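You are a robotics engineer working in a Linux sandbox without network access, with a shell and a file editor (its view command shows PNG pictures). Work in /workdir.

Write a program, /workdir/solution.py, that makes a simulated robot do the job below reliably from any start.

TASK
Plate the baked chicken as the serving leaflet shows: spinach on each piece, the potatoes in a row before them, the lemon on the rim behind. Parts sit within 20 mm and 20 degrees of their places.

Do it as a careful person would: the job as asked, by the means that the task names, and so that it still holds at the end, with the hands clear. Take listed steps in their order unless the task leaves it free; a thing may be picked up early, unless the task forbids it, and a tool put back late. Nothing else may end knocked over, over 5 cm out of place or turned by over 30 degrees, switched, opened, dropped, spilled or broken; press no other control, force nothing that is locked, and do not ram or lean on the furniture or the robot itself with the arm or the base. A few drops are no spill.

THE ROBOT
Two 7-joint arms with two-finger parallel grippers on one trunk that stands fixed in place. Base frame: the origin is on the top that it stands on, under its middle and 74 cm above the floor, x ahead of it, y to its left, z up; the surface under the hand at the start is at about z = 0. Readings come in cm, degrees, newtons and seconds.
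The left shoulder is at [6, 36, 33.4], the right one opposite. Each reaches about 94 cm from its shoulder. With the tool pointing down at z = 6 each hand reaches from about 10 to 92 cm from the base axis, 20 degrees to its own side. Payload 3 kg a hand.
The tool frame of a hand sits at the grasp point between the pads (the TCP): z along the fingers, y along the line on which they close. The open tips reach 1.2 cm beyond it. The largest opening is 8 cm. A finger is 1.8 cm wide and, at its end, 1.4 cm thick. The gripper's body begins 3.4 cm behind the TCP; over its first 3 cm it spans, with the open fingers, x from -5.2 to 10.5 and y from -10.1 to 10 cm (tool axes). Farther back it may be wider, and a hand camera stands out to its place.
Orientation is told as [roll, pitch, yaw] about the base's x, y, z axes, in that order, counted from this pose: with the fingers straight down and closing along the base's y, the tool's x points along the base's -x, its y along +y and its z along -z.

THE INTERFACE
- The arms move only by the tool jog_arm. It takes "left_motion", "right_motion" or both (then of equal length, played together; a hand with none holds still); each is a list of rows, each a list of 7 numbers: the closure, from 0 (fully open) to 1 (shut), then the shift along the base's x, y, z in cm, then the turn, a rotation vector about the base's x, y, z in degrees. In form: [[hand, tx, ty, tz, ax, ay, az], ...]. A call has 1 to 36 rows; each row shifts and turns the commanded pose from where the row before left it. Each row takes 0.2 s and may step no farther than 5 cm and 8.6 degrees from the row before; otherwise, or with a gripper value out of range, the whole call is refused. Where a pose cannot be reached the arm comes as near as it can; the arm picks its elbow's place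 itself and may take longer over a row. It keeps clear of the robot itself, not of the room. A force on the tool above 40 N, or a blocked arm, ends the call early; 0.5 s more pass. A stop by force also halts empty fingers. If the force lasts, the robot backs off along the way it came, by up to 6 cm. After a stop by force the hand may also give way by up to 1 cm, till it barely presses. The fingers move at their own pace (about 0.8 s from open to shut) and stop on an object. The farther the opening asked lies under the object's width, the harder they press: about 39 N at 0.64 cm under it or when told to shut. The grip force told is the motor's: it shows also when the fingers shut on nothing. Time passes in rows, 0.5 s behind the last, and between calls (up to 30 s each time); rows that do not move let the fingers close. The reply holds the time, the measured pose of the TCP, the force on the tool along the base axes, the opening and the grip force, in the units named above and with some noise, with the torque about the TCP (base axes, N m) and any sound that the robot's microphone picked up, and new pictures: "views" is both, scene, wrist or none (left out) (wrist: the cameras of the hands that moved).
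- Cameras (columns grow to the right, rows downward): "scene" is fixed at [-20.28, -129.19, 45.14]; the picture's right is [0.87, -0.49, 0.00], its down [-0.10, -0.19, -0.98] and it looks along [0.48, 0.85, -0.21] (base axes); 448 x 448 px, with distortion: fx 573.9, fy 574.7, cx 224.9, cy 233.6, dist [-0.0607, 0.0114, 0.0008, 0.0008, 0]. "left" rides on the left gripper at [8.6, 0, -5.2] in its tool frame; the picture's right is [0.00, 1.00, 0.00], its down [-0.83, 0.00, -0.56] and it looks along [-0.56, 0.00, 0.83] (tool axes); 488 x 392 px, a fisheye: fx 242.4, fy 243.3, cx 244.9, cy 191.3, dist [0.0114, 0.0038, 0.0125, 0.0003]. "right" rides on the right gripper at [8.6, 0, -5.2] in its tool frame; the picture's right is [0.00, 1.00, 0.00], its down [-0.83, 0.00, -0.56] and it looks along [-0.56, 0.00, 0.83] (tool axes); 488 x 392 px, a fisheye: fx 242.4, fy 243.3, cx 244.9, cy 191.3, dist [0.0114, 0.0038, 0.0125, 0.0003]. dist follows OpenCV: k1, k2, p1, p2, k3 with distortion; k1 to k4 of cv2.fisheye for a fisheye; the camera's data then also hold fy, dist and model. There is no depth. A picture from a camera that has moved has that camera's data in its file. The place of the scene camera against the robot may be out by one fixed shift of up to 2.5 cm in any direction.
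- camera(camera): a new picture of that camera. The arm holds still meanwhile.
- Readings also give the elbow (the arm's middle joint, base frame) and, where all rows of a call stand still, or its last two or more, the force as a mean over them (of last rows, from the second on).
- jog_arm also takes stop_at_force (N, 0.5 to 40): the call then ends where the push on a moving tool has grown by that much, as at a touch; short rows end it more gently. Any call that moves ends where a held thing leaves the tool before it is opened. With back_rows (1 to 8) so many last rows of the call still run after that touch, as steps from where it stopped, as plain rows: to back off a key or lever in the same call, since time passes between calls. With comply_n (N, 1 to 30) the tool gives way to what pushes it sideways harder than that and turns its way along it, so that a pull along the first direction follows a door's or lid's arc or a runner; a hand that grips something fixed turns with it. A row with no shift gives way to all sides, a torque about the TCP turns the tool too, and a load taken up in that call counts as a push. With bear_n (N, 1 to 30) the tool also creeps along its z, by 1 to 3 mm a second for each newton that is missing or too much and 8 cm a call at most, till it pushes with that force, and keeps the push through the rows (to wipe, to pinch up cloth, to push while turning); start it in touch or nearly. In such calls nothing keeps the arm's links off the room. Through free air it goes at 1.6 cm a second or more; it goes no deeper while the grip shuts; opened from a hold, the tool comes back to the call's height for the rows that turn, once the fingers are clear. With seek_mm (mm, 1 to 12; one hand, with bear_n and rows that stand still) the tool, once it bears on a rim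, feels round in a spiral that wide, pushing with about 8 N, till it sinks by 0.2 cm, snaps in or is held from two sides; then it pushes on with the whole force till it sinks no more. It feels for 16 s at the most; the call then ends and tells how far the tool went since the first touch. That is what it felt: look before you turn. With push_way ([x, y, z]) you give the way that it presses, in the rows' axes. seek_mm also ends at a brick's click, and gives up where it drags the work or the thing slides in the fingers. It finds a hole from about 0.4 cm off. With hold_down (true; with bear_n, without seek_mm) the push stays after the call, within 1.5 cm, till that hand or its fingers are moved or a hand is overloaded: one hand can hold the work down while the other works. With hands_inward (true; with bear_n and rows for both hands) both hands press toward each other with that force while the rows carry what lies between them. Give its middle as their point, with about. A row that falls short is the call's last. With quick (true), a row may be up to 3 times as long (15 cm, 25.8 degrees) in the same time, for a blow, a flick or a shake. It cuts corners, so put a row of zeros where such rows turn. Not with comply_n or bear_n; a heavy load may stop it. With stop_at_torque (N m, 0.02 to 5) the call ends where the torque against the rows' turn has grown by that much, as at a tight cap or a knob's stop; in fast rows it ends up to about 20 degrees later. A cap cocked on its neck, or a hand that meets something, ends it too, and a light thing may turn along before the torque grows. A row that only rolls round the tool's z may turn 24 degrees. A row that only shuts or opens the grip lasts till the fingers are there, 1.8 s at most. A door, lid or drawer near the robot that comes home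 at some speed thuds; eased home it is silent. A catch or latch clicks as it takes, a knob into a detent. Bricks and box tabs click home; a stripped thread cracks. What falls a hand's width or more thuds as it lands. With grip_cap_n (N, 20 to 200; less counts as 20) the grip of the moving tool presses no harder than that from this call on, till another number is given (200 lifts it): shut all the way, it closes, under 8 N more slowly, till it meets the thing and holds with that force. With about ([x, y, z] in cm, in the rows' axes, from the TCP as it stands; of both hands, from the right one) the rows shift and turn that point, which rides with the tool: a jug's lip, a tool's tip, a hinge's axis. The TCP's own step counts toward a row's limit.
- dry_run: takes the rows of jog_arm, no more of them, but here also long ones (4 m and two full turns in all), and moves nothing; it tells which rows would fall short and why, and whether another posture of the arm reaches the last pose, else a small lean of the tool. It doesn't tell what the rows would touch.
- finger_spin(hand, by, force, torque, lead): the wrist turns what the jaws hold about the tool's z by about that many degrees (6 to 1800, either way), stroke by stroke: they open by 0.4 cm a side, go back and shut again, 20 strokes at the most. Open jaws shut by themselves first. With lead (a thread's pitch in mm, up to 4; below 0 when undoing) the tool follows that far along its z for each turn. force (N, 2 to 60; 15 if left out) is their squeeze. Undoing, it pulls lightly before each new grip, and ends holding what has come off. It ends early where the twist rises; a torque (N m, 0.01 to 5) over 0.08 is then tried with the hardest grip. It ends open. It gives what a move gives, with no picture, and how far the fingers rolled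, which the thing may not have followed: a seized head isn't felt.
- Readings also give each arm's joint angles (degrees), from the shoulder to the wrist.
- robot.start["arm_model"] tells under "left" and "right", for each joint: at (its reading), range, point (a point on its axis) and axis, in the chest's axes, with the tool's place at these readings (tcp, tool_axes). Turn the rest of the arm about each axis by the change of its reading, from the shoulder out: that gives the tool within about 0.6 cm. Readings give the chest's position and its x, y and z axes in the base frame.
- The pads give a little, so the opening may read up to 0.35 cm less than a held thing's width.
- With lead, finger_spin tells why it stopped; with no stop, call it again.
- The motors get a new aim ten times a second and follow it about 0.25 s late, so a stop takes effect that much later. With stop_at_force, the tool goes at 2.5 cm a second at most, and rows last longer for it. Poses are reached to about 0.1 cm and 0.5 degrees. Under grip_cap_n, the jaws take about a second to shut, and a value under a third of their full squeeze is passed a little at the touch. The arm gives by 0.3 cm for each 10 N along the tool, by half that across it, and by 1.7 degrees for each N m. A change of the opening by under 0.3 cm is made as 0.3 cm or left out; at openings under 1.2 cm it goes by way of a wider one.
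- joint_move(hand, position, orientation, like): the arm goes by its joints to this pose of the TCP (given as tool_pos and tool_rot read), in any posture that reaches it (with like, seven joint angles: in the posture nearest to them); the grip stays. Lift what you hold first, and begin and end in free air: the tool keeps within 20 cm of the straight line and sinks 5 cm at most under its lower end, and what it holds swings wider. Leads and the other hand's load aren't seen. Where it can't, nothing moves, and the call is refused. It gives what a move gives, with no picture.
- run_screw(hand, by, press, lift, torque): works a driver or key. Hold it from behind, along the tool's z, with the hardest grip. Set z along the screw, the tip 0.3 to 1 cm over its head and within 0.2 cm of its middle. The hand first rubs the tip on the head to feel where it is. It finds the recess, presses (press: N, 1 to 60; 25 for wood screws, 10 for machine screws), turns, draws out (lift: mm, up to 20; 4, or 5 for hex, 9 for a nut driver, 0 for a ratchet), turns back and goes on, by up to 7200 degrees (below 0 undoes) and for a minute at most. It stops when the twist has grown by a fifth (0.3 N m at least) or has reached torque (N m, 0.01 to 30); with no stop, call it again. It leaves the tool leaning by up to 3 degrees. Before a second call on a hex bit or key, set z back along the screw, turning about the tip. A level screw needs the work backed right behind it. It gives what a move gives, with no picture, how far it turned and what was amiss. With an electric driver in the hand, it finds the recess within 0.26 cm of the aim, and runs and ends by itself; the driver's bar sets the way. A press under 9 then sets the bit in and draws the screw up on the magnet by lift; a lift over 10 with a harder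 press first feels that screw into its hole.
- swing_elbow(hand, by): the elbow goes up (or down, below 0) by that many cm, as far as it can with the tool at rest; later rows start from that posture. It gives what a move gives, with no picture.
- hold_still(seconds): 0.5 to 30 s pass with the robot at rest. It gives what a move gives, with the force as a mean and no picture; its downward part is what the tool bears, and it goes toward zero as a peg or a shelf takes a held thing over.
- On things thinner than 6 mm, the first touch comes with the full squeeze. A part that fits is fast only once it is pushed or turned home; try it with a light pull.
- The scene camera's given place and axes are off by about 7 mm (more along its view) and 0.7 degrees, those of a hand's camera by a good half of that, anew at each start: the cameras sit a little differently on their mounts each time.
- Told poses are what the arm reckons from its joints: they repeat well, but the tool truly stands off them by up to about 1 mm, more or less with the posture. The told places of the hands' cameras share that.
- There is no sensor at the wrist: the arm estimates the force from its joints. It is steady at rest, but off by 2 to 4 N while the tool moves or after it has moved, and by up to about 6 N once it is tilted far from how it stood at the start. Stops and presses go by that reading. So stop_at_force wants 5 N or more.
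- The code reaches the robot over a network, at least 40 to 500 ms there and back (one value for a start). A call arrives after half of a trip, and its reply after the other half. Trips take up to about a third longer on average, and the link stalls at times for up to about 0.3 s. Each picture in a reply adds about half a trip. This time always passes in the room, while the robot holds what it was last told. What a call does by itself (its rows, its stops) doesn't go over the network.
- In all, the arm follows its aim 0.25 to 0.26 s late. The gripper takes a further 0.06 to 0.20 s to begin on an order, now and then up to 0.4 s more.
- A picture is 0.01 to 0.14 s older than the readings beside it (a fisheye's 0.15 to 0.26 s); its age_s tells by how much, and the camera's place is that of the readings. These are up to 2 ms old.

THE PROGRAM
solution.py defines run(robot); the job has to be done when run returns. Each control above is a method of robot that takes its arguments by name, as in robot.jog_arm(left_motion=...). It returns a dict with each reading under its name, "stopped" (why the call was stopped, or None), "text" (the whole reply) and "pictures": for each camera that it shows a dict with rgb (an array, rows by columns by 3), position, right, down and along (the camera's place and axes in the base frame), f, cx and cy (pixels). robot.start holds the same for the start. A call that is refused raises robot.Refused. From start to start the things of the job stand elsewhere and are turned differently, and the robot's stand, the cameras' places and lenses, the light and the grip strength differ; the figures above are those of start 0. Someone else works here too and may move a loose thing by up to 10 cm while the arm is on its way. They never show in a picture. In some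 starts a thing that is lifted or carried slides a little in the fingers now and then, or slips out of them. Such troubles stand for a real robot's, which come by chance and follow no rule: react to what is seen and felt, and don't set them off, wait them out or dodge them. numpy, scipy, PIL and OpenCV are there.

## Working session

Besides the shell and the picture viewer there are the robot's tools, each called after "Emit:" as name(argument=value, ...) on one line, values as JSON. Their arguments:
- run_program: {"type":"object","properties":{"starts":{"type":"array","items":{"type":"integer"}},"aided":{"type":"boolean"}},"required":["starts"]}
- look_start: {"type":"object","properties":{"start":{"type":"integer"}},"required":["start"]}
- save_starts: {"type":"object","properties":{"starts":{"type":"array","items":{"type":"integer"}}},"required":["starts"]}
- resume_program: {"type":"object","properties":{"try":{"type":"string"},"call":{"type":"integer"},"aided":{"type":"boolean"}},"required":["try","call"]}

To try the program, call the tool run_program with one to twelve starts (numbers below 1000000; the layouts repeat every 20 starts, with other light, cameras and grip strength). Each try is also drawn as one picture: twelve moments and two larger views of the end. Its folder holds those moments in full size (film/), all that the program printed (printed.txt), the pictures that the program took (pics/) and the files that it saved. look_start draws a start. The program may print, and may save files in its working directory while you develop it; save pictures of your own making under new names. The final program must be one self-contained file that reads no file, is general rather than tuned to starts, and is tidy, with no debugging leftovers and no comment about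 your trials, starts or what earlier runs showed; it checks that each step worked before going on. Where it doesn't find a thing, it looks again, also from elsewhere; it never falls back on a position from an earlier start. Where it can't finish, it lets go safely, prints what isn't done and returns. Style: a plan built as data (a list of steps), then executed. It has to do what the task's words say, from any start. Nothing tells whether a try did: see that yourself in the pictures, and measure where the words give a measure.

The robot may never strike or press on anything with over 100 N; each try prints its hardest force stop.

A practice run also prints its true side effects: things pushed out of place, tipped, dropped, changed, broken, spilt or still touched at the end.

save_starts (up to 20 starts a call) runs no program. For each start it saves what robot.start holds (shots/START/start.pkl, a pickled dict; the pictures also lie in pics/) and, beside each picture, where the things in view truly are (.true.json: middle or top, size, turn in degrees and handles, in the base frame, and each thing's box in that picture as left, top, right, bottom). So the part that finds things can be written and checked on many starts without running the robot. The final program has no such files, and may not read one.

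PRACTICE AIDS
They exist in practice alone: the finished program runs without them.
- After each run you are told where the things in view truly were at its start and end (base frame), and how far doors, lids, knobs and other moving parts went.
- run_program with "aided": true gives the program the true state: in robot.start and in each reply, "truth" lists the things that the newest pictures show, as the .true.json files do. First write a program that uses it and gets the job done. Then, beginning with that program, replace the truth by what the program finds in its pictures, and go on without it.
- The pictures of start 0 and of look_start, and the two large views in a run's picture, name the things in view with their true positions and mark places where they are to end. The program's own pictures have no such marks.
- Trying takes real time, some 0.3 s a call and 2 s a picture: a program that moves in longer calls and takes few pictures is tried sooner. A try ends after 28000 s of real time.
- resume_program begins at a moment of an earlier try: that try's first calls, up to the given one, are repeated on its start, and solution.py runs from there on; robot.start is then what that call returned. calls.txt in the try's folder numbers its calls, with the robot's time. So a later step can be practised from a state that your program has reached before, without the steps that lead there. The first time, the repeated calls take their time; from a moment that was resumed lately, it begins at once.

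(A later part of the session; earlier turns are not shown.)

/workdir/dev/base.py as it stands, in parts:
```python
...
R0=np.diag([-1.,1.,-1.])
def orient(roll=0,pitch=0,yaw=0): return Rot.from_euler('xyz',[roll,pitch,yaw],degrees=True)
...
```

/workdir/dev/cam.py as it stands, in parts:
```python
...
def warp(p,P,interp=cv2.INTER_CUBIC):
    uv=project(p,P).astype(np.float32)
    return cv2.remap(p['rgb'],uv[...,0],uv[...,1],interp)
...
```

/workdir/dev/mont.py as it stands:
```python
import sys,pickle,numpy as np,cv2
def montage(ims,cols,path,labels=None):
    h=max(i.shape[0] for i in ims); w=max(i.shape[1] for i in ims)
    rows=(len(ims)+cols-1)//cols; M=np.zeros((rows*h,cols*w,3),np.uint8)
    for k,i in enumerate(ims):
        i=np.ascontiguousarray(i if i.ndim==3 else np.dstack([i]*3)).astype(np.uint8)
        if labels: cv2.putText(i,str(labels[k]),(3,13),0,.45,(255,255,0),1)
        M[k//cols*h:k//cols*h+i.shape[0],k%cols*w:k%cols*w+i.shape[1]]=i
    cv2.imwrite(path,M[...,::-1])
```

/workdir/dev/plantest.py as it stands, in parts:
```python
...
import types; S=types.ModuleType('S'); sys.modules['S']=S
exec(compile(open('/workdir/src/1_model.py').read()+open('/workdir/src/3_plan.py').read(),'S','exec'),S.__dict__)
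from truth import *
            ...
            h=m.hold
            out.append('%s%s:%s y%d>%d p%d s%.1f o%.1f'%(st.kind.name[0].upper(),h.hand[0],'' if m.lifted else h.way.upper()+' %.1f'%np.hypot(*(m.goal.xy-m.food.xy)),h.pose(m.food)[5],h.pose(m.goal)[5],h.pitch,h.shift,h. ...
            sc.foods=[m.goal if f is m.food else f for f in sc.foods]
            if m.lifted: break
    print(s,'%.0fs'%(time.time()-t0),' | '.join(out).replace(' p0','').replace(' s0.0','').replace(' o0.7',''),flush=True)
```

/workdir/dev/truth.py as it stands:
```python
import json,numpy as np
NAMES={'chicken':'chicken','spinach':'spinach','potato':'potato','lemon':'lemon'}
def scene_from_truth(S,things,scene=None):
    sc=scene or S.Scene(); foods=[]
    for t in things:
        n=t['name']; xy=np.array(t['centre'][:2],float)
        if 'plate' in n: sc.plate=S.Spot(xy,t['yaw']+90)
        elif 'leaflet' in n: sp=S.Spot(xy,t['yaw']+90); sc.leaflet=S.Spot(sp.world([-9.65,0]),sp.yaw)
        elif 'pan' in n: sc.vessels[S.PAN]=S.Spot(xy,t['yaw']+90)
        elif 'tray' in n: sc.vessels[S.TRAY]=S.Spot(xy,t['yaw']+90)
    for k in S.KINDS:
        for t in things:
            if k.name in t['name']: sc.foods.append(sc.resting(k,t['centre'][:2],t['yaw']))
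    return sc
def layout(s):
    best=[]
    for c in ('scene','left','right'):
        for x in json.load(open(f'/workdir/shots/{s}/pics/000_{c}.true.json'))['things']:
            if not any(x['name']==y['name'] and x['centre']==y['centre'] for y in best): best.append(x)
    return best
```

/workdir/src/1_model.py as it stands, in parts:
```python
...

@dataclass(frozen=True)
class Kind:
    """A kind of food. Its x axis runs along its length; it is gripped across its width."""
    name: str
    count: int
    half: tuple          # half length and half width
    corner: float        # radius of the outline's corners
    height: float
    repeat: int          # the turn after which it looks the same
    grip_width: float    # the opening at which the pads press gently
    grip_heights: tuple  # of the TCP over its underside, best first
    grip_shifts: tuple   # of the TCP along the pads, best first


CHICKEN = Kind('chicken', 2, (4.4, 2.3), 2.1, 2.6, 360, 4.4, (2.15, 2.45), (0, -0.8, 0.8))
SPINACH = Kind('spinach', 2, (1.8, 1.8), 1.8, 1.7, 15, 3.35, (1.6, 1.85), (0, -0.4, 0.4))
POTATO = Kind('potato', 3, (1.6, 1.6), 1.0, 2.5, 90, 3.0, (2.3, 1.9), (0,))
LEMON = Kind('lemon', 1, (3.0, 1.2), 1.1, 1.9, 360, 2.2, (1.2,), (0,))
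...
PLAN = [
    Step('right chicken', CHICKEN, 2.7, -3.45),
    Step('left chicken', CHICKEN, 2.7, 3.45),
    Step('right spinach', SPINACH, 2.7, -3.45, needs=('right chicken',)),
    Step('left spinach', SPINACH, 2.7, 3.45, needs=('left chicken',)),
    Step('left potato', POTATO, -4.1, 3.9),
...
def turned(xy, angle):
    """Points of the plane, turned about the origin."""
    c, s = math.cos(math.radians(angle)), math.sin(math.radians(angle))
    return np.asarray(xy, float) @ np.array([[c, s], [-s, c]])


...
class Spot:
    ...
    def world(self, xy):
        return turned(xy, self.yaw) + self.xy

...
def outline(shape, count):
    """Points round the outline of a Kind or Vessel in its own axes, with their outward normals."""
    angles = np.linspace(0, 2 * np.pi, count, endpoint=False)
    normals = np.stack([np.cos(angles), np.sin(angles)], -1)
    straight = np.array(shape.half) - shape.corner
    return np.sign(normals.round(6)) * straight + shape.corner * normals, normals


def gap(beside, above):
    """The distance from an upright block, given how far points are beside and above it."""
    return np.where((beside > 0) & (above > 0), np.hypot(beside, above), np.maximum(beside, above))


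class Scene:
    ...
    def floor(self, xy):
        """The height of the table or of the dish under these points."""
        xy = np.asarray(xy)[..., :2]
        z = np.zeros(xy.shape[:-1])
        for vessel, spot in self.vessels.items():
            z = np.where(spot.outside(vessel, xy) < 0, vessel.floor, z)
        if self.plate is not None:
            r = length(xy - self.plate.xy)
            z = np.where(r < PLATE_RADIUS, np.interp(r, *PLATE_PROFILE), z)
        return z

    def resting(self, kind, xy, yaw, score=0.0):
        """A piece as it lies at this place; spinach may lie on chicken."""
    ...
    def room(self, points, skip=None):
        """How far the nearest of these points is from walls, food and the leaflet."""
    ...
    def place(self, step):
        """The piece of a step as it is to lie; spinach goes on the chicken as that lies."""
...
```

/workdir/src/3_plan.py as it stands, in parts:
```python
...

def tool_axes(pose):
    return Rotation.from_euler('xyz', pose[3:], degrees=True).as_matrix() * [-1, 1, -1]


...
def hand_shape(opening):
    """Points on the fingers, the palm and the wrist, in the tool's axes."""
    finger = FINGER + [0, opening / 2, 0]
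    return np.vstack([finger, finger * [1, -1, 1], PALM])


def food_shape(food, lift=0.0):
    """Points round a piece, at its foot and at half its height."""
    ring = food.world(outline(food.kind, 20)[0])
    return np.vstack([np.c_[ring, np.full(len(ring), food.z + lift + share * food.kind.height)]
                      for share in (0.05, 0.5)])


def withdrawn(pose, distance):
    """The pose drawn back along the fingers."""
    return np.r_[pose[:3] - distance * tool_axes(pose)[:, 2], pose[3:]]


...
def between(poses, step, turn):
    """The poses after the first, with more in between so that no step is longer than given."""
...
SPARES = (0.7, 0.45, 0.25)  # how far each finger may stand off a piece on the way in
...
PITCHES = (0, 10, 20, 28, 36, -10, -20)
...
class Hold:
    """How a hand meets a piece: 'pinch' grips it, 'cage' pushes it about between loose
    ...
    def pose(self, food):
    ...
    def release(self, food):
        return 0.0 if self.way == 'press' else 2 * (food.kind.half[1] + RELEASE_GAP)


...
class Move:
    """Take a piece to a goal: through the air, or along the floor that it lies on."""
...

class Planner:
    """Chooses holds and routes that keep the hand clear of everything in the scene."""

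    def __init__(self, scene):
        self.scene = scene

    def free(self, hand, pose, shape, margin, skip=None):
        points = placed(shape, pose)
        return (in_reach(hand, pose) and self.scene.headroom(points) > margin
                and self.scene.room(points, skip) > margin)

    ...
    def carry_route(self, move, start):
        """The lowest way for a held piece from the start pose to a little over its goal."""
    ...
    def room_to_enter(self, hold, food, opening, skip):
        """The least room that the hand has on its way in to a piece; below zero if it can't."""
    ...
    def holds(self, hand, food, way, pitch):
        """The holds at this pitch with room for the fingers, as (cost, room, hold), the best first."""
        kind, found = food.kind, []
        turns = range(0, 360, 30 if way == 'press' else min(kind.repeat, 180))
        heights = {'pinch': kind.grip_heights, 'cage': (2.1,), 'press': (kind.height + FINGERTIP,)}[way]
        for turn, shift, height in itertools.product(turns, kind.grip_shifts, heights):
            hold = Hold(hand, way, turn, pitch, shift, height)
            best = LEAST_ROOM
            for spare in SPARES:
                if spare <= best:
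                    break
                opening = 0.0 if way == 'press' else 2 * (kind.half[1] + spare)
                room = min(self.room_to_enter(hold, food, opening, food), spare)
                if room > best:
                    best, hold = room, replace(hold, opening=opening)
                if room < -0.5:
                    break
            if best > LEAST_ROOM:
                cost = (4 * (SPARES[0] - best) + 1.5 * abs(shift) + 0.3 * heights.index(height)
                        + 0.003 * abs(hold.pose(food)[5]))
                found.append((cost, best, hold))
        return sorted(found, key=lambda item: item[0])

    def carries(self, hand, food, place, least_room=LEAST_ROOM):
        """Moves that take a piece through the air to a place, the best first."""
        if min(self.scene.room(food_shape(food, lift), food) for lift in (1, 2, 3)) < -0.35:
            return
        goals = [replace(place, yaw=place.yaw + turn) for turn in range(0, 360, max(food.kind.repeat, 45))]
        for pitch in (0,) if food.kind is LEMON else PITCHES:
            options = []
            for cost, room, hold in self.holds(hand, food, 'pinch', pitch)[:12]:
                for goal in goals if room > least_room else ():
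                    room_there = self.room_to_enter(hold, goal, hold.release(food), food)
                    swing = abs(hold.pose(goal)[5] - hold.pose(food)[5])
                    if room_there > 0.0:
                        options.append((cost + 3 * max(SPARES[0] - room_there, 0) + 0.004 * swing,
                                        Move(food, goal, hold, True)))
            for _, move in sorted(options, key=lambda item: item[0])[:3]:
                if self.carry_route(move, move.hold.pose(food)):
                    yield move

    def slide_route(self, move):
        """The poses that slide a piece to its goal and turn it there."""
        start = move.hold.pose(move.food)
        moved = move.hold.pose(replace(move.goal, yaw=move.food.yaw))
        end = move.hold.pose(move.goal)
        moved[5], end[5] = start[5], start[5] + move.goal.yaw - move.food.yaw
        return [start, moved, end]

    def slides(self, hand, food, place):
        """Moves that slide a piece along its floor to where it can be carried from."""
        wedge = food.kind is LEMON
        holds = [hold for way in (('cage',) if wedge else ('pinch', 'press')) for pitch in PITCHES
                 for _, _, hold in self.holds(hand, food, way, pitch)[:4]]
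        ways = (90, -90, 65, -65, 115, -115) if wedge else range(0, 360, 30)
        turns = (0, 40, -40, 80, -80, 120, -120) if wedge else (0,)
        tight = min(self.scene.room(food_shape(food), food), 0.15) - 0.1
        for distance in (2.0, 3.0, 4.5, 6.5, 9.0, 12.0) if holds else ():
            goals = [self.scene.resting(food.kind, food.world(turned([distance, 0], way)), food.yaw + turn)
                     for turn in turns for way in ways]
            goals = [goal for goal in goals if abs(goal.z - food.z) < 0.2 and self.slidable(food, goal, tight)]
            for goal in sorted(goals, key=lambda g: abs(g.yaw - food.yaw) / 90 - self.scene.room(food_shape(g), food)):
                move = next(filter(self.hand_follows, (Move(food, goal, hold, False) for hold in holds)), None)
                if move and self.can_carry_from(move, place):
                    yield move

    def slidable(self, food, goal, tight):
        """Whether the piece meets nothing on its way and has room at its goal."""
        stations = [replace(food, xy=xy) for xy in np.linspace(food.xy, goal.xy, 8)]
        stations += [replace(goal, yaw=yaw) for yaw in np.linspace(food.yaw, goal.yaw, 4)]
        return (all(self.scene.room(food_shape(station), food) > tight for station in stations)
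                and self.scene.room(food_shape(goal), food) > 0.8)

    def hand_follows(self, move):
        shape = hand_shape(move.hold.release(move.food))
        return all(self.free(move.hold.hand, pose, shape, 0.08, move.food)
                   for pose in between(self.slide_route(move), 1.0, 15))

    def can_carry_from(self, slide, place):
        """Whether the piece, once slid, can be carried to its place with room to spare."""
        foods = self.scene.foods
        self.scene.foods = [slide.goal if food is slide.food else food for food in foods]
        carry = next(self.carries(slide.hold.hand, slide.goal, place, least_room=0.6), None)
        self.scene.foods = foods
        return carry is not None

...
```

Emit:
run_program(starts=[13], aided=true)

```text
start 13: the program ran to its end; ended at 25 s after 15 calls; force stops 0; side effects: none; picture: runs/015_start13/film.png
truly, at the start (base frame, cm): flowered serving plate middle [34.8, 7.0, 1.1], turned -84.0 degrees; baked chicken piece middle [32.3, 40.7, 1.7], turned -7.0 degrees; creamed spinach clump middle [48.2, 39.6, 1.3], turned -126.0 degrees; baked chicken piece middle [32.3, 32.3, 1.7], turned 7.0 degrees; creamed spinach clump middle [43.9, 30.1, 1.3], turned 56.0 degrees; roast potato middle [30.3, -14.5, 1.7], turned -90.0 degrees; roast potato middle [32.8, -21.5, 1.7], turned -50.0 degrees; roast potato middle [37.3, -15.0, 1.7], turned -10.0 degrees; lemon wedge middle [45.5, -13.6, 1.3], turned 63.0 degrees; small foil-lined pan middle [37.3, 36.5, 1.8], turned -90.0 degrees; serving leaflet middle [63.1, 6.7, 13.3], turned -90.0 degrees; steel tray middle [37.3, -18.0, 0.6], turned -90.0 degrees
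truly, at the end (base frame, cm): flowered serving plate middle [34.8, 7.0, 1.1], turned -84.0 degrees; baked chicken piece middle [32.3, 40.7, 1.7], turned -7.0 degrees; creamed spinach clump middle [48.2, 39.6, 1.3], turned -126.0 degrees; baked chicken piece middle [32.3, 32.3, 1.7], turned 7.0 degrees; creamed spinach clump middle [43.9, 30.1, 1.3], turned 56.0 degrees; roast potato middle [30.3, -14.5, 1.7], turned -90.0 degrees; roast potato middle [32.8, -21.5, 1.7], turned -50.0 degrees; roast potato middle [37.3, -15.0, 1.7], turned -10.0 degrees; lemon wedge middle [45.5, -13.6, 1.3], turned 63.0 degrees; steel tray middle [37.3, -18.0, 0.6], turned -90.0 degrees; serving leaflet middle [63.1, 6.7, 13.3], turned -90.0 degrees; small foil-lined pan middle [37.3, 36.5, 1.8], turned -90.0 degrees
[36.05, 9.92, 20.02] [0.0, 0.0, 0.0] [35.99, -15.96, 32.01]
[36.05, 5.98, 19.98] [0.1, -0.1, -90.1] [35.99, -15.95, 32.01]
[36.04, 2.03, 26.96] [-54.8, -89.9, -35.4] [35.99, -15.95, 32.01]
```

```bash
cd /workdir && python3 - <<'E'
import sys,glob; sys.path.insert(0,'/workdir/dev')
from mont import *; from cam import *; from base import *
S=pickle.load(open(sorted(glob.glob('/workdir/runs/*_start13'))[-1]+'/shots.pkl','rb'))
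ims=[]; s=22; a=np.arange(-14*s,14*s+1)/s
for k,sh in enumerate(S):
    pos,rot=sh['other']; M=orient(*rot).as_matrix()@R0
    U,V=np.meshgrid(a,a)
    L=[np.stack([U,0*U,V-5],-1),np.stack([0*U,U,V-5],-1),np.stack([U,V,0*U-4.5],-1)][k]
    im=warp(sh['pic'],L@M.T+pos).copy()
    for g in range(-14,15):
        i=(g+14)*s
        c=(255,0,0) if g else (0,255,0)
        im[i,::(2 if g%5==0 else 11)]=c; im[::(2 if g%5==0 else 11),i]=c
    ims.append(im)
montage(ims,3,'/workdir/dev/v.png',['x-z (centre z=-5)','y-z','x-y at z=-4.5'])
E
```

```text
(no output)
```

View /workdir/dev/v.png

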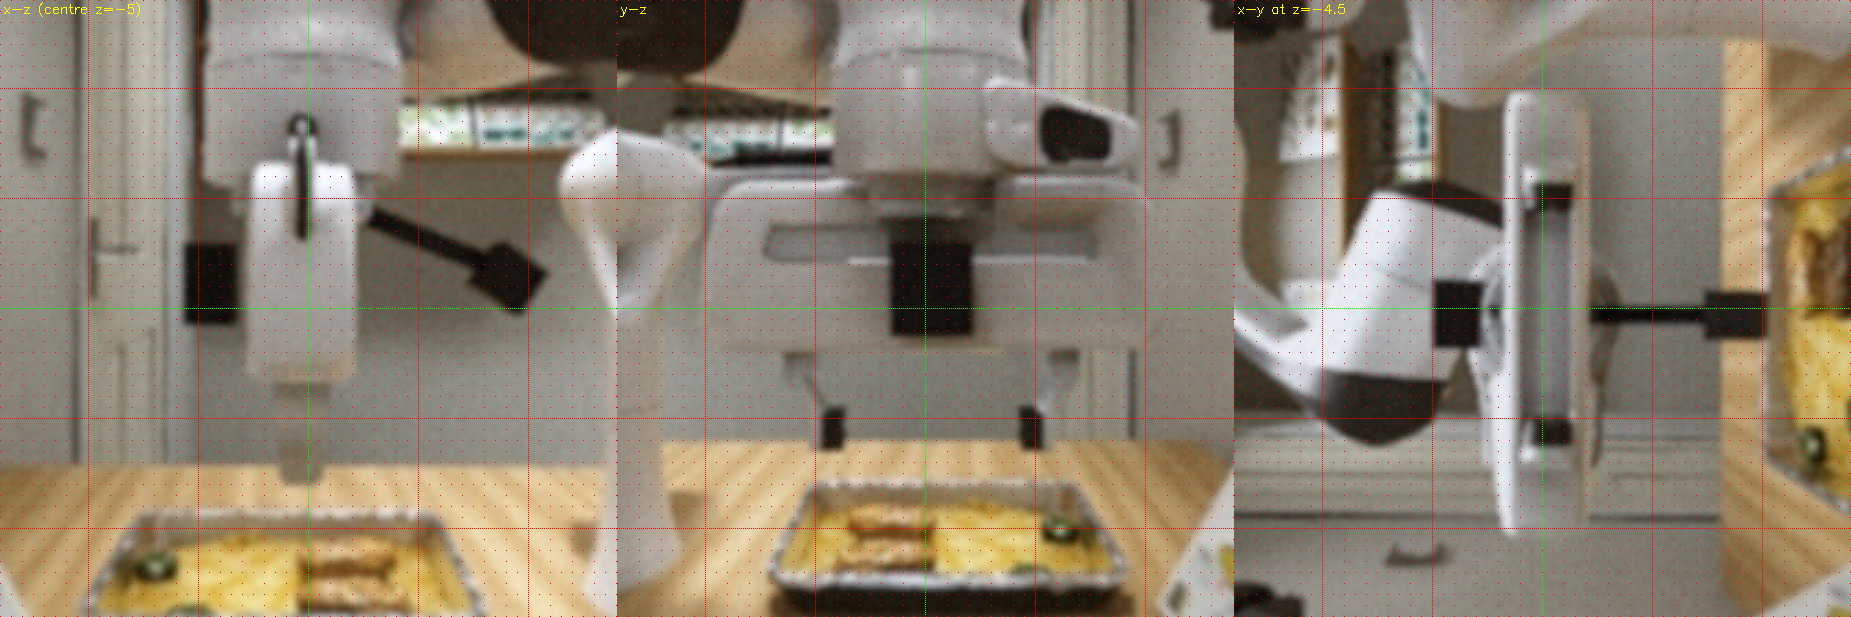

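```bash
cd /workdir && python3 - <<'E'
s=open('src/3_plan.py').read()
a=s.index('PALM = '); b=s.index('def tool_axes')
s=s[:a]+'''PALM = np.array([*itertools.product((-2.2, 0, 2.2), np.linspace(-10.1, 10.1, 25), (-3.4,)),
                 *itertools.product((-2.8, 2.8), (-10.1, 10.1), (-6.5, -10)),
                 *itertools.product((-5.3, -3.7), (-1.7, 0, 1.7), (-4.2, -8)),
                 *itertools.product((7.5, 9, 10.6), (-1.3, 0, 1.3), (-4.6, -7)),
                 *itertools.product((-7, 7), (-7, 7), (-24,))])


'''+s[b:]
s=s.replace("'cage': (2.1,)","'cage': (2.1, 2.35)")
s=s.replace('''        goals = [replace(place, yaw=place.yaw + turn) for turn in range(0, 360, max(food.kind.repeat, 45))]
''','''        goals = [replace(place, yaw=place.yaw + turn, z=place.z + drop)
                 for turn in range(0, 360, max(food.kind.repeat, 45)) for drop in (0, 0.3)]
''')
s=s.replace('''                        options.append((cost + 3 * max(SPARES[0] - room_there, 0) + 0.004 * swing,
                                        Move(food, goal, hold, True)))''','''                        more = 3 * max(SPARES[0] - room_there, 0) + 0.004 * swing + goal.z - place.z
                        options.append((cost + more, Move(food, goal, hold, True)))''')
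open('src/3_plan.py','w').write(s)
E
(timeout 550 python3 dev/plantest.py 0 1 2 3 4 5 6 7 8 9 > /tmp/a.txt &  timeout 550 python3 dev/plantest.py 10 11 12 13 14 15 16 17 18 19 > /tmp/b.txt; wait); cat /tmp/a.txt /tmp/b.txt
```

```text
0 6s Cl: y-7>-4 p10 | Cl: y7>-5 p10 | Sl: y5>-4 | Sl:PRESS 2.0 y-9>-8 o-1.8 | Sl: y-38>-20 s-0.4 | Pr: y43>-5 p10 | Pr: y3>-5 p10 | Pr: y48>85 | Lr:CAGE 3.0 y10>11 | Lr: y11>85
1 11s Cl: y-7>7 p10 | Cl:PRESS 2.0 y-2>-2 o-2.3 | Cl: y-2>-172 | Sl: y-2>-22 | Sl:PRESS 2.0 y0>-1 o-1.8 | Sl: y-76>-82 o0.4 | Pr: y0>186 p20 | Pr: y39>7 p10 | Pr: y80>97 | Lr: y131>97 o0.2
2 2s Cl: y-6>1 p20 | Cl: y7>1 p20 | Sl: y-95>-89 | Sl: y-74>-89 | Pr: y36>181 p28 o0.2 | Pr: y6>181 p20 | Pr: y79>91 p10 | Lr:CAGE 2.0 y-67>-68 | Lr: y-67>91
3 2s Cl: y6>4 p10 | left chicken none | Sl: y7>-10 | Sl: y-131>-115 o0.4 | Pr: y-31>5 p20 | Pr: y8>5 p20 | Pr: y18>95 p36 | Lr:CAGE 2.0 y-53>-54 | Lr: y126>95
4 1s Cl: y-7>-1 p20 | Cl: y6>0 p20 | Sl: y3>-1 | Sl: y-37>-45 s-0.4 o0.2 | Pr: y11>179 p28 | Pr: y-28>179 p20 | Pr: y12>88 p10 | Lr: y189>89
5 1s right chicken none | left chicken none | Sl: y-60>-61 s0.4 o0.2 | Sl: y14>28 | Pr: y4>-2 p28 | Pr: y44>87 p28 | Pr: y84>88 p10 | Lr:CAGE 2.0 y-86>-85 | Lr: y-86>88
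6 2s Cl: y-7>-4 p20 | Cl: y7>-4 p20 | Sl: y-3>-4 | Sl: y-70>-78 | Pr: y42>176 p20 | Pr: y93>175 p20 | Pr: y118>86 | Lr:CAGE 2.0 y38>-1 | Lr: y179>86
7 2s Cl: y-6>9 p10 | Cl: y7>9 | Sl: y0>-20 o0.4 | Sl: y-79>-80 | Pr: y0>189 p20 | Pr: y39>9 p20 | Pr: y80>99 | Lr:CAGE 2.0 y-54>-94 | Lr: y86>99
8 5s Cl: y-7>-1 p10 | Cl: y7>-1 s0.8 | Sl: y0>-1 | Sl:PRESS 2.0 y-7>-8 o-1.8 | Sl: y-38>-16 s-0.4 | Pr: y42>179 p20 | Pr: y0>-1 p10 | Pr: y12>89 | Lr: y-82>89
9 3s Cl: y-6>2 p20 | Cl: y6>2 p10 | Sl: y-78>-87 | Sl: y36>32 | Pr: y0>182 p28 | Pr: y149>182 p-20 o0.5 | Pr:PINCH 2.0 y39>38 p28 | Pr: y39>92 p20 | Lr:CAGE 2.0 y-80>-39 | Lr: y140>92
10 2s Cl: y-1>-178 p28 s-0.8 o0.2 | Cl: y7>2 p20 | Sl: y27>32 | Sl: y3>17 | Pr: y10>182 p20 o0.2 | Pr: y93>182 p20 | Pr: y83>92 p10 | Lr:CAGE 2.0 y56>96 | Lr: y96>92
11 2s Cl: y-7>0 p10 | Cl: y7>0 | Sl: y-51>-45 | Sl: y-95>-75 | Pr: y12>180 p20 o0.5 | Pr: y40>0 p20 | Pr: y76>89 | Lr: y-16>90
12 4s Cl: y6>0 p10 | Cl: y-7>0 p10 | Sl: y-77>-60 | ** left spinach FAIL | Pr: y35>0 | Pr: y-5>0 | Pr: y76>90 | ** lemon FAIL
13 3s Cl: y6>5 p10 | Cl: y-7>6 p10 | Sl: y-64>-68 | Sl: y-5>-9 | Pr: y40>5 | Pr: y0>6 | Pr: y80>96 | ** lemon FAIL
14 2s Cl: y-6>-4 p20 | Cl: y6>-3 p10 | Sl: y-1>-18 | Sl: y1>10 | Pr: y0>176 p28 o0.5 | Pr: y-6>-4 p20 | Pr: y-10>86 p10 | Lr: y36>86
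15 2s Cl: y-7>6 p20 | Cl: y7>7 p20 | Sl: y-72>-83 | Sl: y-94>-112 | Pr: y11>187 p28 | Pr: y14>187 p20 o0.2 | Pr: y1>97 p20 | Lr:CAGE 2.0 y-83>-83 | Lr: y-83>97
16 2s Cl: y-7>0 p10 | Cl: y7>0 | Sl: y-48>-44 | Sl: y3>0 | Pr: y3>181 p20 | Pr: y43>1 p10 | Pr: y83>91 | Lr:CAGE 2.0 y-56>-97 | Lr: y83>91
17 2s Cl: y-7>-8 p20 | Cl: y7>-8 p20 | Sl: y-9>7 | Sl: y-5>6 | Pr: y-3>172 p20 | Pr: y37>172 p20 | Pr: y-13>82 p10 | Lr: y32>81
18 2s Cl: y-7>4 p10 | Cl: y7>4 p10 | Sl: y0>4 | Sl: y-81>-100 | Pr: y4>4 p10 | Pr: y43>3 p10 | Pr: y84>94 | Lr: y42>94
19 10s Cl:PRESS 3.0 y-6>-6 p10 s0.8 o-2.3 | Cl: y-5>-189 p10 | left chicken none | Sl: y-51>-69 | Sl:PRESS 3.0 y0>-1 o-1.8 | Sl: y13>36 | Pr: y-6>-9 p10 | Pr: y-49>-9 p10 | Pr: y80>80 | Ll: y45>-99 o0.2
```

```bash
cd /workdir && cat > /tmp/d.py <<'E'
import sys; sys.argv=['x']
exec(open('/workdir/dev/plantest.py').read())
for s,kind in ((12,S.SPINACH),(12,S.LEMON),(13,S.LEMON)):
    sc=scene_from_truth(S,layout(s)); P=S.Planner(sc)
    sc.foods=[f for f in sc.foods if f.kind is not S.POTATO]
    f=[f for f in sc.foods if f.kind is kind][-1]; hand='left' if kind is S.SPINACH else 'right'
    print(s,f.xy,f.yaw,f.z,'room',sc.room(S.food_shape(f),f),[sc.room(S.food_shape(f,l),f) for l in (1,2,3)], sc.leaflet)
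    for way in ('pinch','cage' if kind is S.LEMON else 'press'):
        for p in (0,10,20,-10): print(' ',way,p,[(round(c,2),round(r,2),h.turn,h.shift,h.height) for c,r,h in P.holds(hand,f,way,p)[:3]])
    if kind is S.LEMON:
        pl=sc.place(S.PLAN[-1]); h=S.Hold('right','pinch',180,0,0,1.2); print(pl,h.pose(pl),P.room_to_enter(h,pl,3.1,f))
E
python3 /tmp/d.py
```

```text
12 [45.9 48.6] 69.0 0.215 room -0.6386664873203216 [-0.5495552323050366, -0.4096070223017634, -0.20000000000000018] Spot(xy=array([53.55,  5.5 ]), yaw=0.0)
  pinch 0 [(np.float64(2.5), 0.29, 15, 0.4, 1.6), (np.float64(2.54), 0.29, 195, -0.4, 1.6), (np.float64(2.8), 0.29, 15, 0.4, 1.85)]
  pinch 10 []
  pinch 20 []
  pinch -10 []
  press 0 [(np.float64(2.13), 0.38, 210, -0.4, 2.9), (np.float64(2.18), 0.38, 30, 0.4, 2.9)]
  press 10 [(np.float64(2.5), 0.29, 210, -0.4, 2.9), (np.float64(2.92), 0.19, 30, 0.4, 2.9)]
  press 20 [(np.float64(2.84), 0.2, 210, -0.4, 2.9)]
  press -10 [(np.float64(2.55), 0.29, 30, 0.4, 2.9), (np.float64(2.86), 0.19, 210, -0.4, 2.9)]
12 [ 44.7 -24. ] 127.0 0.43 room 0.13582588936857376 [0.4461767275674112, 1.4314585820842896, 2.428800871257824] Spot(xy=array([53.55,  5.5 ]), yaw=0.0)
  pinch 0 []
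  pinch 10 []
  pinch 20 []
  pinch -10 []
  cage 0 [(np.float64(1.34), 0.48, 180, 0, 2.35), (np.float64(1.56), 0.48, 0, 0, 2.35), (np.float64(2.04), 0.23, 180, 0, 2.1)]
  cage 10 [(np.float64(1.36), 0.53, 0, 0, 2.35), (np.float64(1.56), 0.4, 0, 0, 2.1), (np.float64(1.89), 0.34, 180, 0, 2.35)]
  cage 20 [(np.float64(1.27), 0.55, 0, 0, 2.35), (np.float64(1.74), 0.36, 0, 0, 2.1), (np.float64(1.96), 0.25, 180, 0, 2.1)]
  cage -10 [(np.float64(1.14), 0.53, 180, 0, 2.35), (np.float64(1.34), 0.4, 180, 0, 2.1), (np.float64(2.11), 0.34, 0, 0, 2.35)]
Food(xy=array([44.8,  6.3]), yaw=-90.0, kind=Kind(name='lemon', count=1, half=(3.0, 1.2), corner=1.1, height=1.9, repeat=360, grip_width=2.2, grip_heights=(1.2,), grip_shifts=(0,)), z=np.float64(1.9861138665833267), slope=6.418786730238818, score=0.0) [44.66584627  6.3         3.18611387 -6.41878673  0.         90.        ] 2.6846976386389056
13 [ 45.5 -13.6] 63.0 0.43 room 0.7252313794134941 [0.8405864343932749, 1.5989326295019437, 2.5311233778079645] Spot(xy=array([53.45,  6.7 ]), yaw=0.0)
  pinch 0 [(np.float64(1.99), 0.25, 0, 0, 1.2)]
  pinch 10 [(np.float64(1.99), 0.25, 0, 0, 1.2)]
  pinch 20 []
  pinch -10 [(np.float64(2.13), 0.21, 0, 0, 1.2)]
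  cage 0 [(np.float64(1.31), 0.5, 0, 0, 2.35), (np.float64(1.33), 0.42, 0, 0, 2.1)]
  cage 10 [(np.float64(1.19), 0.45, 0, 0, 2.1), (np.float64(1.49), 0.45, 0, 0, 2.35)]
  cage 20 [(np.float64(1.19), 0.45, 0, 0, 2.1), (np.float64(1.49), 0.45, 0, 0, 2.35)]
  cage -10 [(np.float64(0.67), 0.66, 0, 0, 2.35), (np.float64(1.19), 0.45, 0, 0, 2.1)]
Food(xy=array([45.14302771,  8.08709602]), yaw=-84.0, kind=Kind(name='lemon', count=1, half=(3.0, 1.2), corner=1.1, height=1.9, repeat=360, grip_width=2.2, grip_heights=(1.2,), grip_shifts=(0,)), z=np.float64(1.9861138665833273), slope=6.418786730238772, score=0.0) [45.00960889  8.07307313  3.18611387 -6.41878673  0.         96.        ] 2.2305740685740005
```

```bash
cd /workdir && sed -i 's/z = np.where(spot.outside(vessel, xy) < 0, vessel.floor, z)/z = np.where(spot.outside(vessel, xy) < -vessel.wall, vessel.floor, z)/' src/1_model.py && cat > /tmp/d.py <<'E'
import sys; sys.argv=['x']
exec(open('/workdir/dev/plantest.py').read())
from dataclasses import replace
for s in (12,13):
    sc=scene_from_truth(S,layout(s)); P=S.Planner(sc)
    sc.foods=[f for f in sc.foods if f.kind is S.LEMON]; f=sc.foods[0]
    for st in S.PLAN[:-1]: sc.foods.append(sc.place(st))
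    pl=sc.place(S.PLAN[-1]); h=S.Hold('right','pinch',180,0,0,1.2); print(h.pose(pl),P.room_to_enter(h,pl,3.1,f))
    for d in (-3,-4.5,-6.5,3,4.5):
      for t in (0,-40,-80,40):
        g=sc.resting(f.kind,f.world([0,d]),f.yaw+t)
        if P.slidable(f,g,.05):
            old=sc.foods; sc.foods=[g]+old[1:]
            hs=P.holds('right',g,'pinch',0)
            print(d,t,[(round(r,2),h.turn,h.pose(g)[5].round()) for c,r,h in hs],[P.carry_route(S.Move(g,pl,h,True),h.pose(g)) is not None for c,r,h in hs]); sc.foods=old
E
python3 /tmp/d.py
```

```text
[44.66584627  6.3         3.18611387 -6.41878673  0.         90.        ] 0.6682650795974248
[45.00960889  8.07307313  3.18611387 -6.41878673  0.         96.        ] 0.6682650795974319
```

```bash
cd /workdir && python3 - <<'E'
s=open('src/3_plan.py').read()
a=s.index('@dataclass(frozen=True)\nclass Move'); b=s.index('class Planner')
s=s[:a]+'''@dataclass(frozen=True)
class Move:
    """Take a piece to a goal: through the air, or along its floor by way of some stations."""
    food: Food
    goal: Food
    hold: Hold
    stations: tuple = ()

    def slide_route(self):
        start = self.hold.pose(self.food)
        return [np.r_[self.hold.pose(station)[:2], start[2:5], start[5] + station.yaw - self.food.yaw]
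                for station in (self.food, *self.stations, self.goal)]


'''+s[b:]
s=s.replace('Move(food, goal, hold, True)','Move(food, goal, hold)')
a=s.index('    def slide_route(self, move)'); b=s.index('    def can_carry_from')
s=s[:a]+'''    def slides(self, hand, food, place):
        """Moves that slide a piece along its floor to where it can be carried from."""
        holds = [hold for way in (('cage',) if food.kind is LEMON else ('pinch', 'press')) for pitch in PITCHES
                 for _, _, hold in self.holds(hand, food, way, pitch)[:4]]
        for distance in (2.0, 3.0, 4.5, 6.5, 9.0, 12.0) if holds else ():
            for *stations, goal in self.tracks(food, distance):
                move = next(filter(self.hand_follows, (Move(food, goal, hold, tuple(stations)) for hold in holds)), None)
                if move and self.can_carry_from(move, place):
                    yield move

    def tracks(self, food, distance):
        """Free tracks of this length, the best first. A caged wedge goes only sideways, but it
        can be turned before and after."""
        wedge = food.kind is LEMON
        tight = min(self.scene.room(food_shape(food), food), 0.15) - 0.15
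        found = []
        for first, way, last in (itertools.product((0, 40, -40), (90, -90, 70, -70, 110, -110), (0, 40, -40, 80, -80))
                                 if wedge else itertools.product((0,), range(0, 360, 30), (0,))):
            start = replace(food, yaw=food.yaw + first)
            moved = self.scene.resting(food.kind, start.world(turned([distance, 0], way)), start.yaw)
            goal = replace(moved, yaw=moved.yaw + last)
            room = self.scene.room(food_shape(goal), food)
            if room < 0.8 or abs(goal.z - food.z) > 0.2:
                continue
            track = [food, start, moved, goal]
            if all(self.scene.room(food_shape(replace(a, xy=a.xy + t * (b.xy - a.xy), yaw=a.yaw + t * (b.yaw - a.yaw))),
                                   food) > tight for a, b in zip(track, track[1:]) for t in (0.2, 0.4, 0.6, 0.8, 1)):
                found.append(((2 * abs(first) + abs(last)) / 40 - room, track[1:]))
        return [track for _, track in sorted(found, key=lambda item: item[0])]

    def hand_follows(self, move):
        shape = hand_shape(move.hold.release(move.food))
        return all(self.free(move.hold.hand, pose, shape, 0.08, move.food)
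                   for pose in between(move.slide_route(), 1.0, 15))

'''+s[b:]
a=s.index('def food_shape'); b=s.index('def withdrawn')
s=s[:a]+'''def food_shape(food, lift=0.0):
    """Points on a piece as it lies, or lifted by so much."""
    body = BODIES[food.kind]
    return np.c_[food.world(body[:, :2]), body[:, 2] + food.z + lift]


'''+s[b:]
open('src/3_plan.py','w').write(s)
s=open('src/1_model.py').read()
s=s.replace('''def gap(beside''','''def lump(kind, rings):
    """Points on a rounded lump, from rings given as height and share of the full outline."""
    ring = outline(kind, 20)[0]
    return np.array([[*(share * xy), z] for z, share in rings for xy in ring])


def wedge(kind, angle):
    """Points on a wedge that lies on one cut face, its straight edge along x and its rind to +y."""
    (a, b), arc = kind.half, np.linspace(-np.pi / 2, np.pi / 2, 17)
    return np.array([[a * math.sin(t), 2 * b * math.cos(t) * math.cos(turn) - b, 2 * b * math.cos(t) * math.sin(turn)]
                     for t in arc for turn in np.radians(np.linspace(0, angle, 4))])


BODIES = {CHICKEN: lump(CHICKEN, ((0.1, 0.9), (1.0, 1.0), (2.3, 0.72))),
          SPINACH: lump(SPINACH, ((0.1, 0.9), (0.7, 1.0), (1.5, 0.6))),
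          POTATO: lump(POTATO, ((0.1, 0.8), (1.2, 1.0), (2.4, 0.7))),
          LEMON: wedge(LEMON, 52)}


def gap(beside''')
open('src/1_model.py','w').write(s)
s=open('dev/plantest.py').read()
s=s.replace("'' if m.lifted else","'' if not m.stations else").replace("if m.lifted: break","if not m.stations: break")
open('dev/plantest.py','w').write(s)
E
(timeout 550 python3 dev/plantest.py 0 1 2 3 4 5 6 7 8 9 > /tmp/a.txt &  timeout 550 python3 dev/plantest.py 10 11 12 13 14 15 16 17 18 19 > /tmp/b.txt; wait); cat /tmp/a.txt /tmp/b.txt | sed 's/| P[^|]*//g; s/| C[^|]*//g'
```

```text
0 6s Cl: y-7>-4 p10 | Sl: y5>-4 | Sl:PRESS 2.0 y-9>-8 o-1.8 | Sl: y-38>-20 s-0.4 | Lr:CAGE 3.0 y10>11 | Lr: y11>85
1 11s Cl: y-7>7 p10 | Sl: y-2>-22 | Sl:PRESS 2.0 y0>-1 o-1.8 | Sl: y-76>-82 o0.4 | Lr: y131>97 o0.2
2 2s Cl: y-6>1 p20 | Sl: y-95>-89 | Sl: y-74>-89 | Lr:CAGE 2.0 y-67>-67 | Lr: y-67>91
3 2s Cl: y6>4 p10 | left chicken none | Sl: y7>-10 | Sl: y-131>-115 o0.4 | Lr:CAGE 2.0 y-53>-54 | Lr: y126>95
4 1s Cl: y-7>-1 p20 | Sl: y3>-1 | Sl: y-37>-45 s-0.4 o0.2 | Lr: y189>89
5 1s right chicken none | left chicken none | Sl: y-60>-61 s0.4 o0.2 | Sl: y14>28 | Lr:CAGE 2.0 y-86>-45 | Lr: y-46>88
6 2s Cl: y-7>-4 p20 | Sl: y-3>-4 | Sl: y-70>-78 | Lr:CAGE 2.0 y38>-1 | Lr: y178>86
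7 2s Cl: y-6>9 p10 | Sl: y0>-20 o0.4 | Sl: y-79>-80 | Lr:CAGE 2.0 y-54>-54 | Lr: y126>99
8 5s Cl: y-7>-1 p10 | Sl: y0>-1 | Sl:PRESS 2.0 y-7>-8 o-1.8 | Sl: y-38>-16 s-0.4 | Lr: y-82>89
9 3s Cl: y-6>2 p20 | Sl: y-78>-87 | Sl: y36>32 | Lr:CAGE 2.0 y-80>-40 | Lr: y140>92
10 2s Cl: y-1>-178 p28 s-0.8 o0.2 | Sl: y27>32 | Sl: y3>17 | Lr:CAGE 2.0 y56>56 | Lr: y56>92
11 2s Cl: y-7>0 p10 | Sl: y-51>-45 | Sl: y-95>-75 | Lr: y-16>90
12 4s Cl: y6>0 p10 | Sl: y-77>-60 | Sl:PINCH 2.0 y83>84 s0.4 o0.4 | Sl: y68>45 | Lr:CAGE 2.0 y-53>-13 | Lr: y-13>90
13 2s Cl: y6>5 p10 | Sl: y-64>-68 | Sl: y-5>-9 | Lr:CAGE 2.0 y63>103 | Lr: y-77>96
14 2s Cl: y-6>-4 p20 | Sl: y-1>-18 | Sl: y1>10 | Lr: y36>86
15 2s Cl: y-7>6 p20 | Sl: y-72>-83 | Sl: y-94>-112 | Lr:CAGE 2.0 y-83>-82 | Lr: y-82>97
16 2s Cl: y-7>0 p10 | Sl: y-48>-44 | Sl: y3>0 | Lr:CAGE 2.0 y-56>-57 | Lr: y123>91
17 1s Cl: y-7>-8 p20 | Sl: y-9>7 | Sl: y-5>6 | Lr: y32>81
18 2s Cl: y-7>4 p10 | Sl: y0>4 | Sl: y-81>-100 | Lr: y42>94
19 10s Cl:PRESS 3.0 y-6>-6 p10 s0.8 o-2.3 | left chicken none | Sl: y-51>-69 | Sl:PRESS 3.0 y0>-1 o-1.8 | Sl: y13>36 | Lr:CAGE 2.0 y44>5 | Lr: y185>80
```

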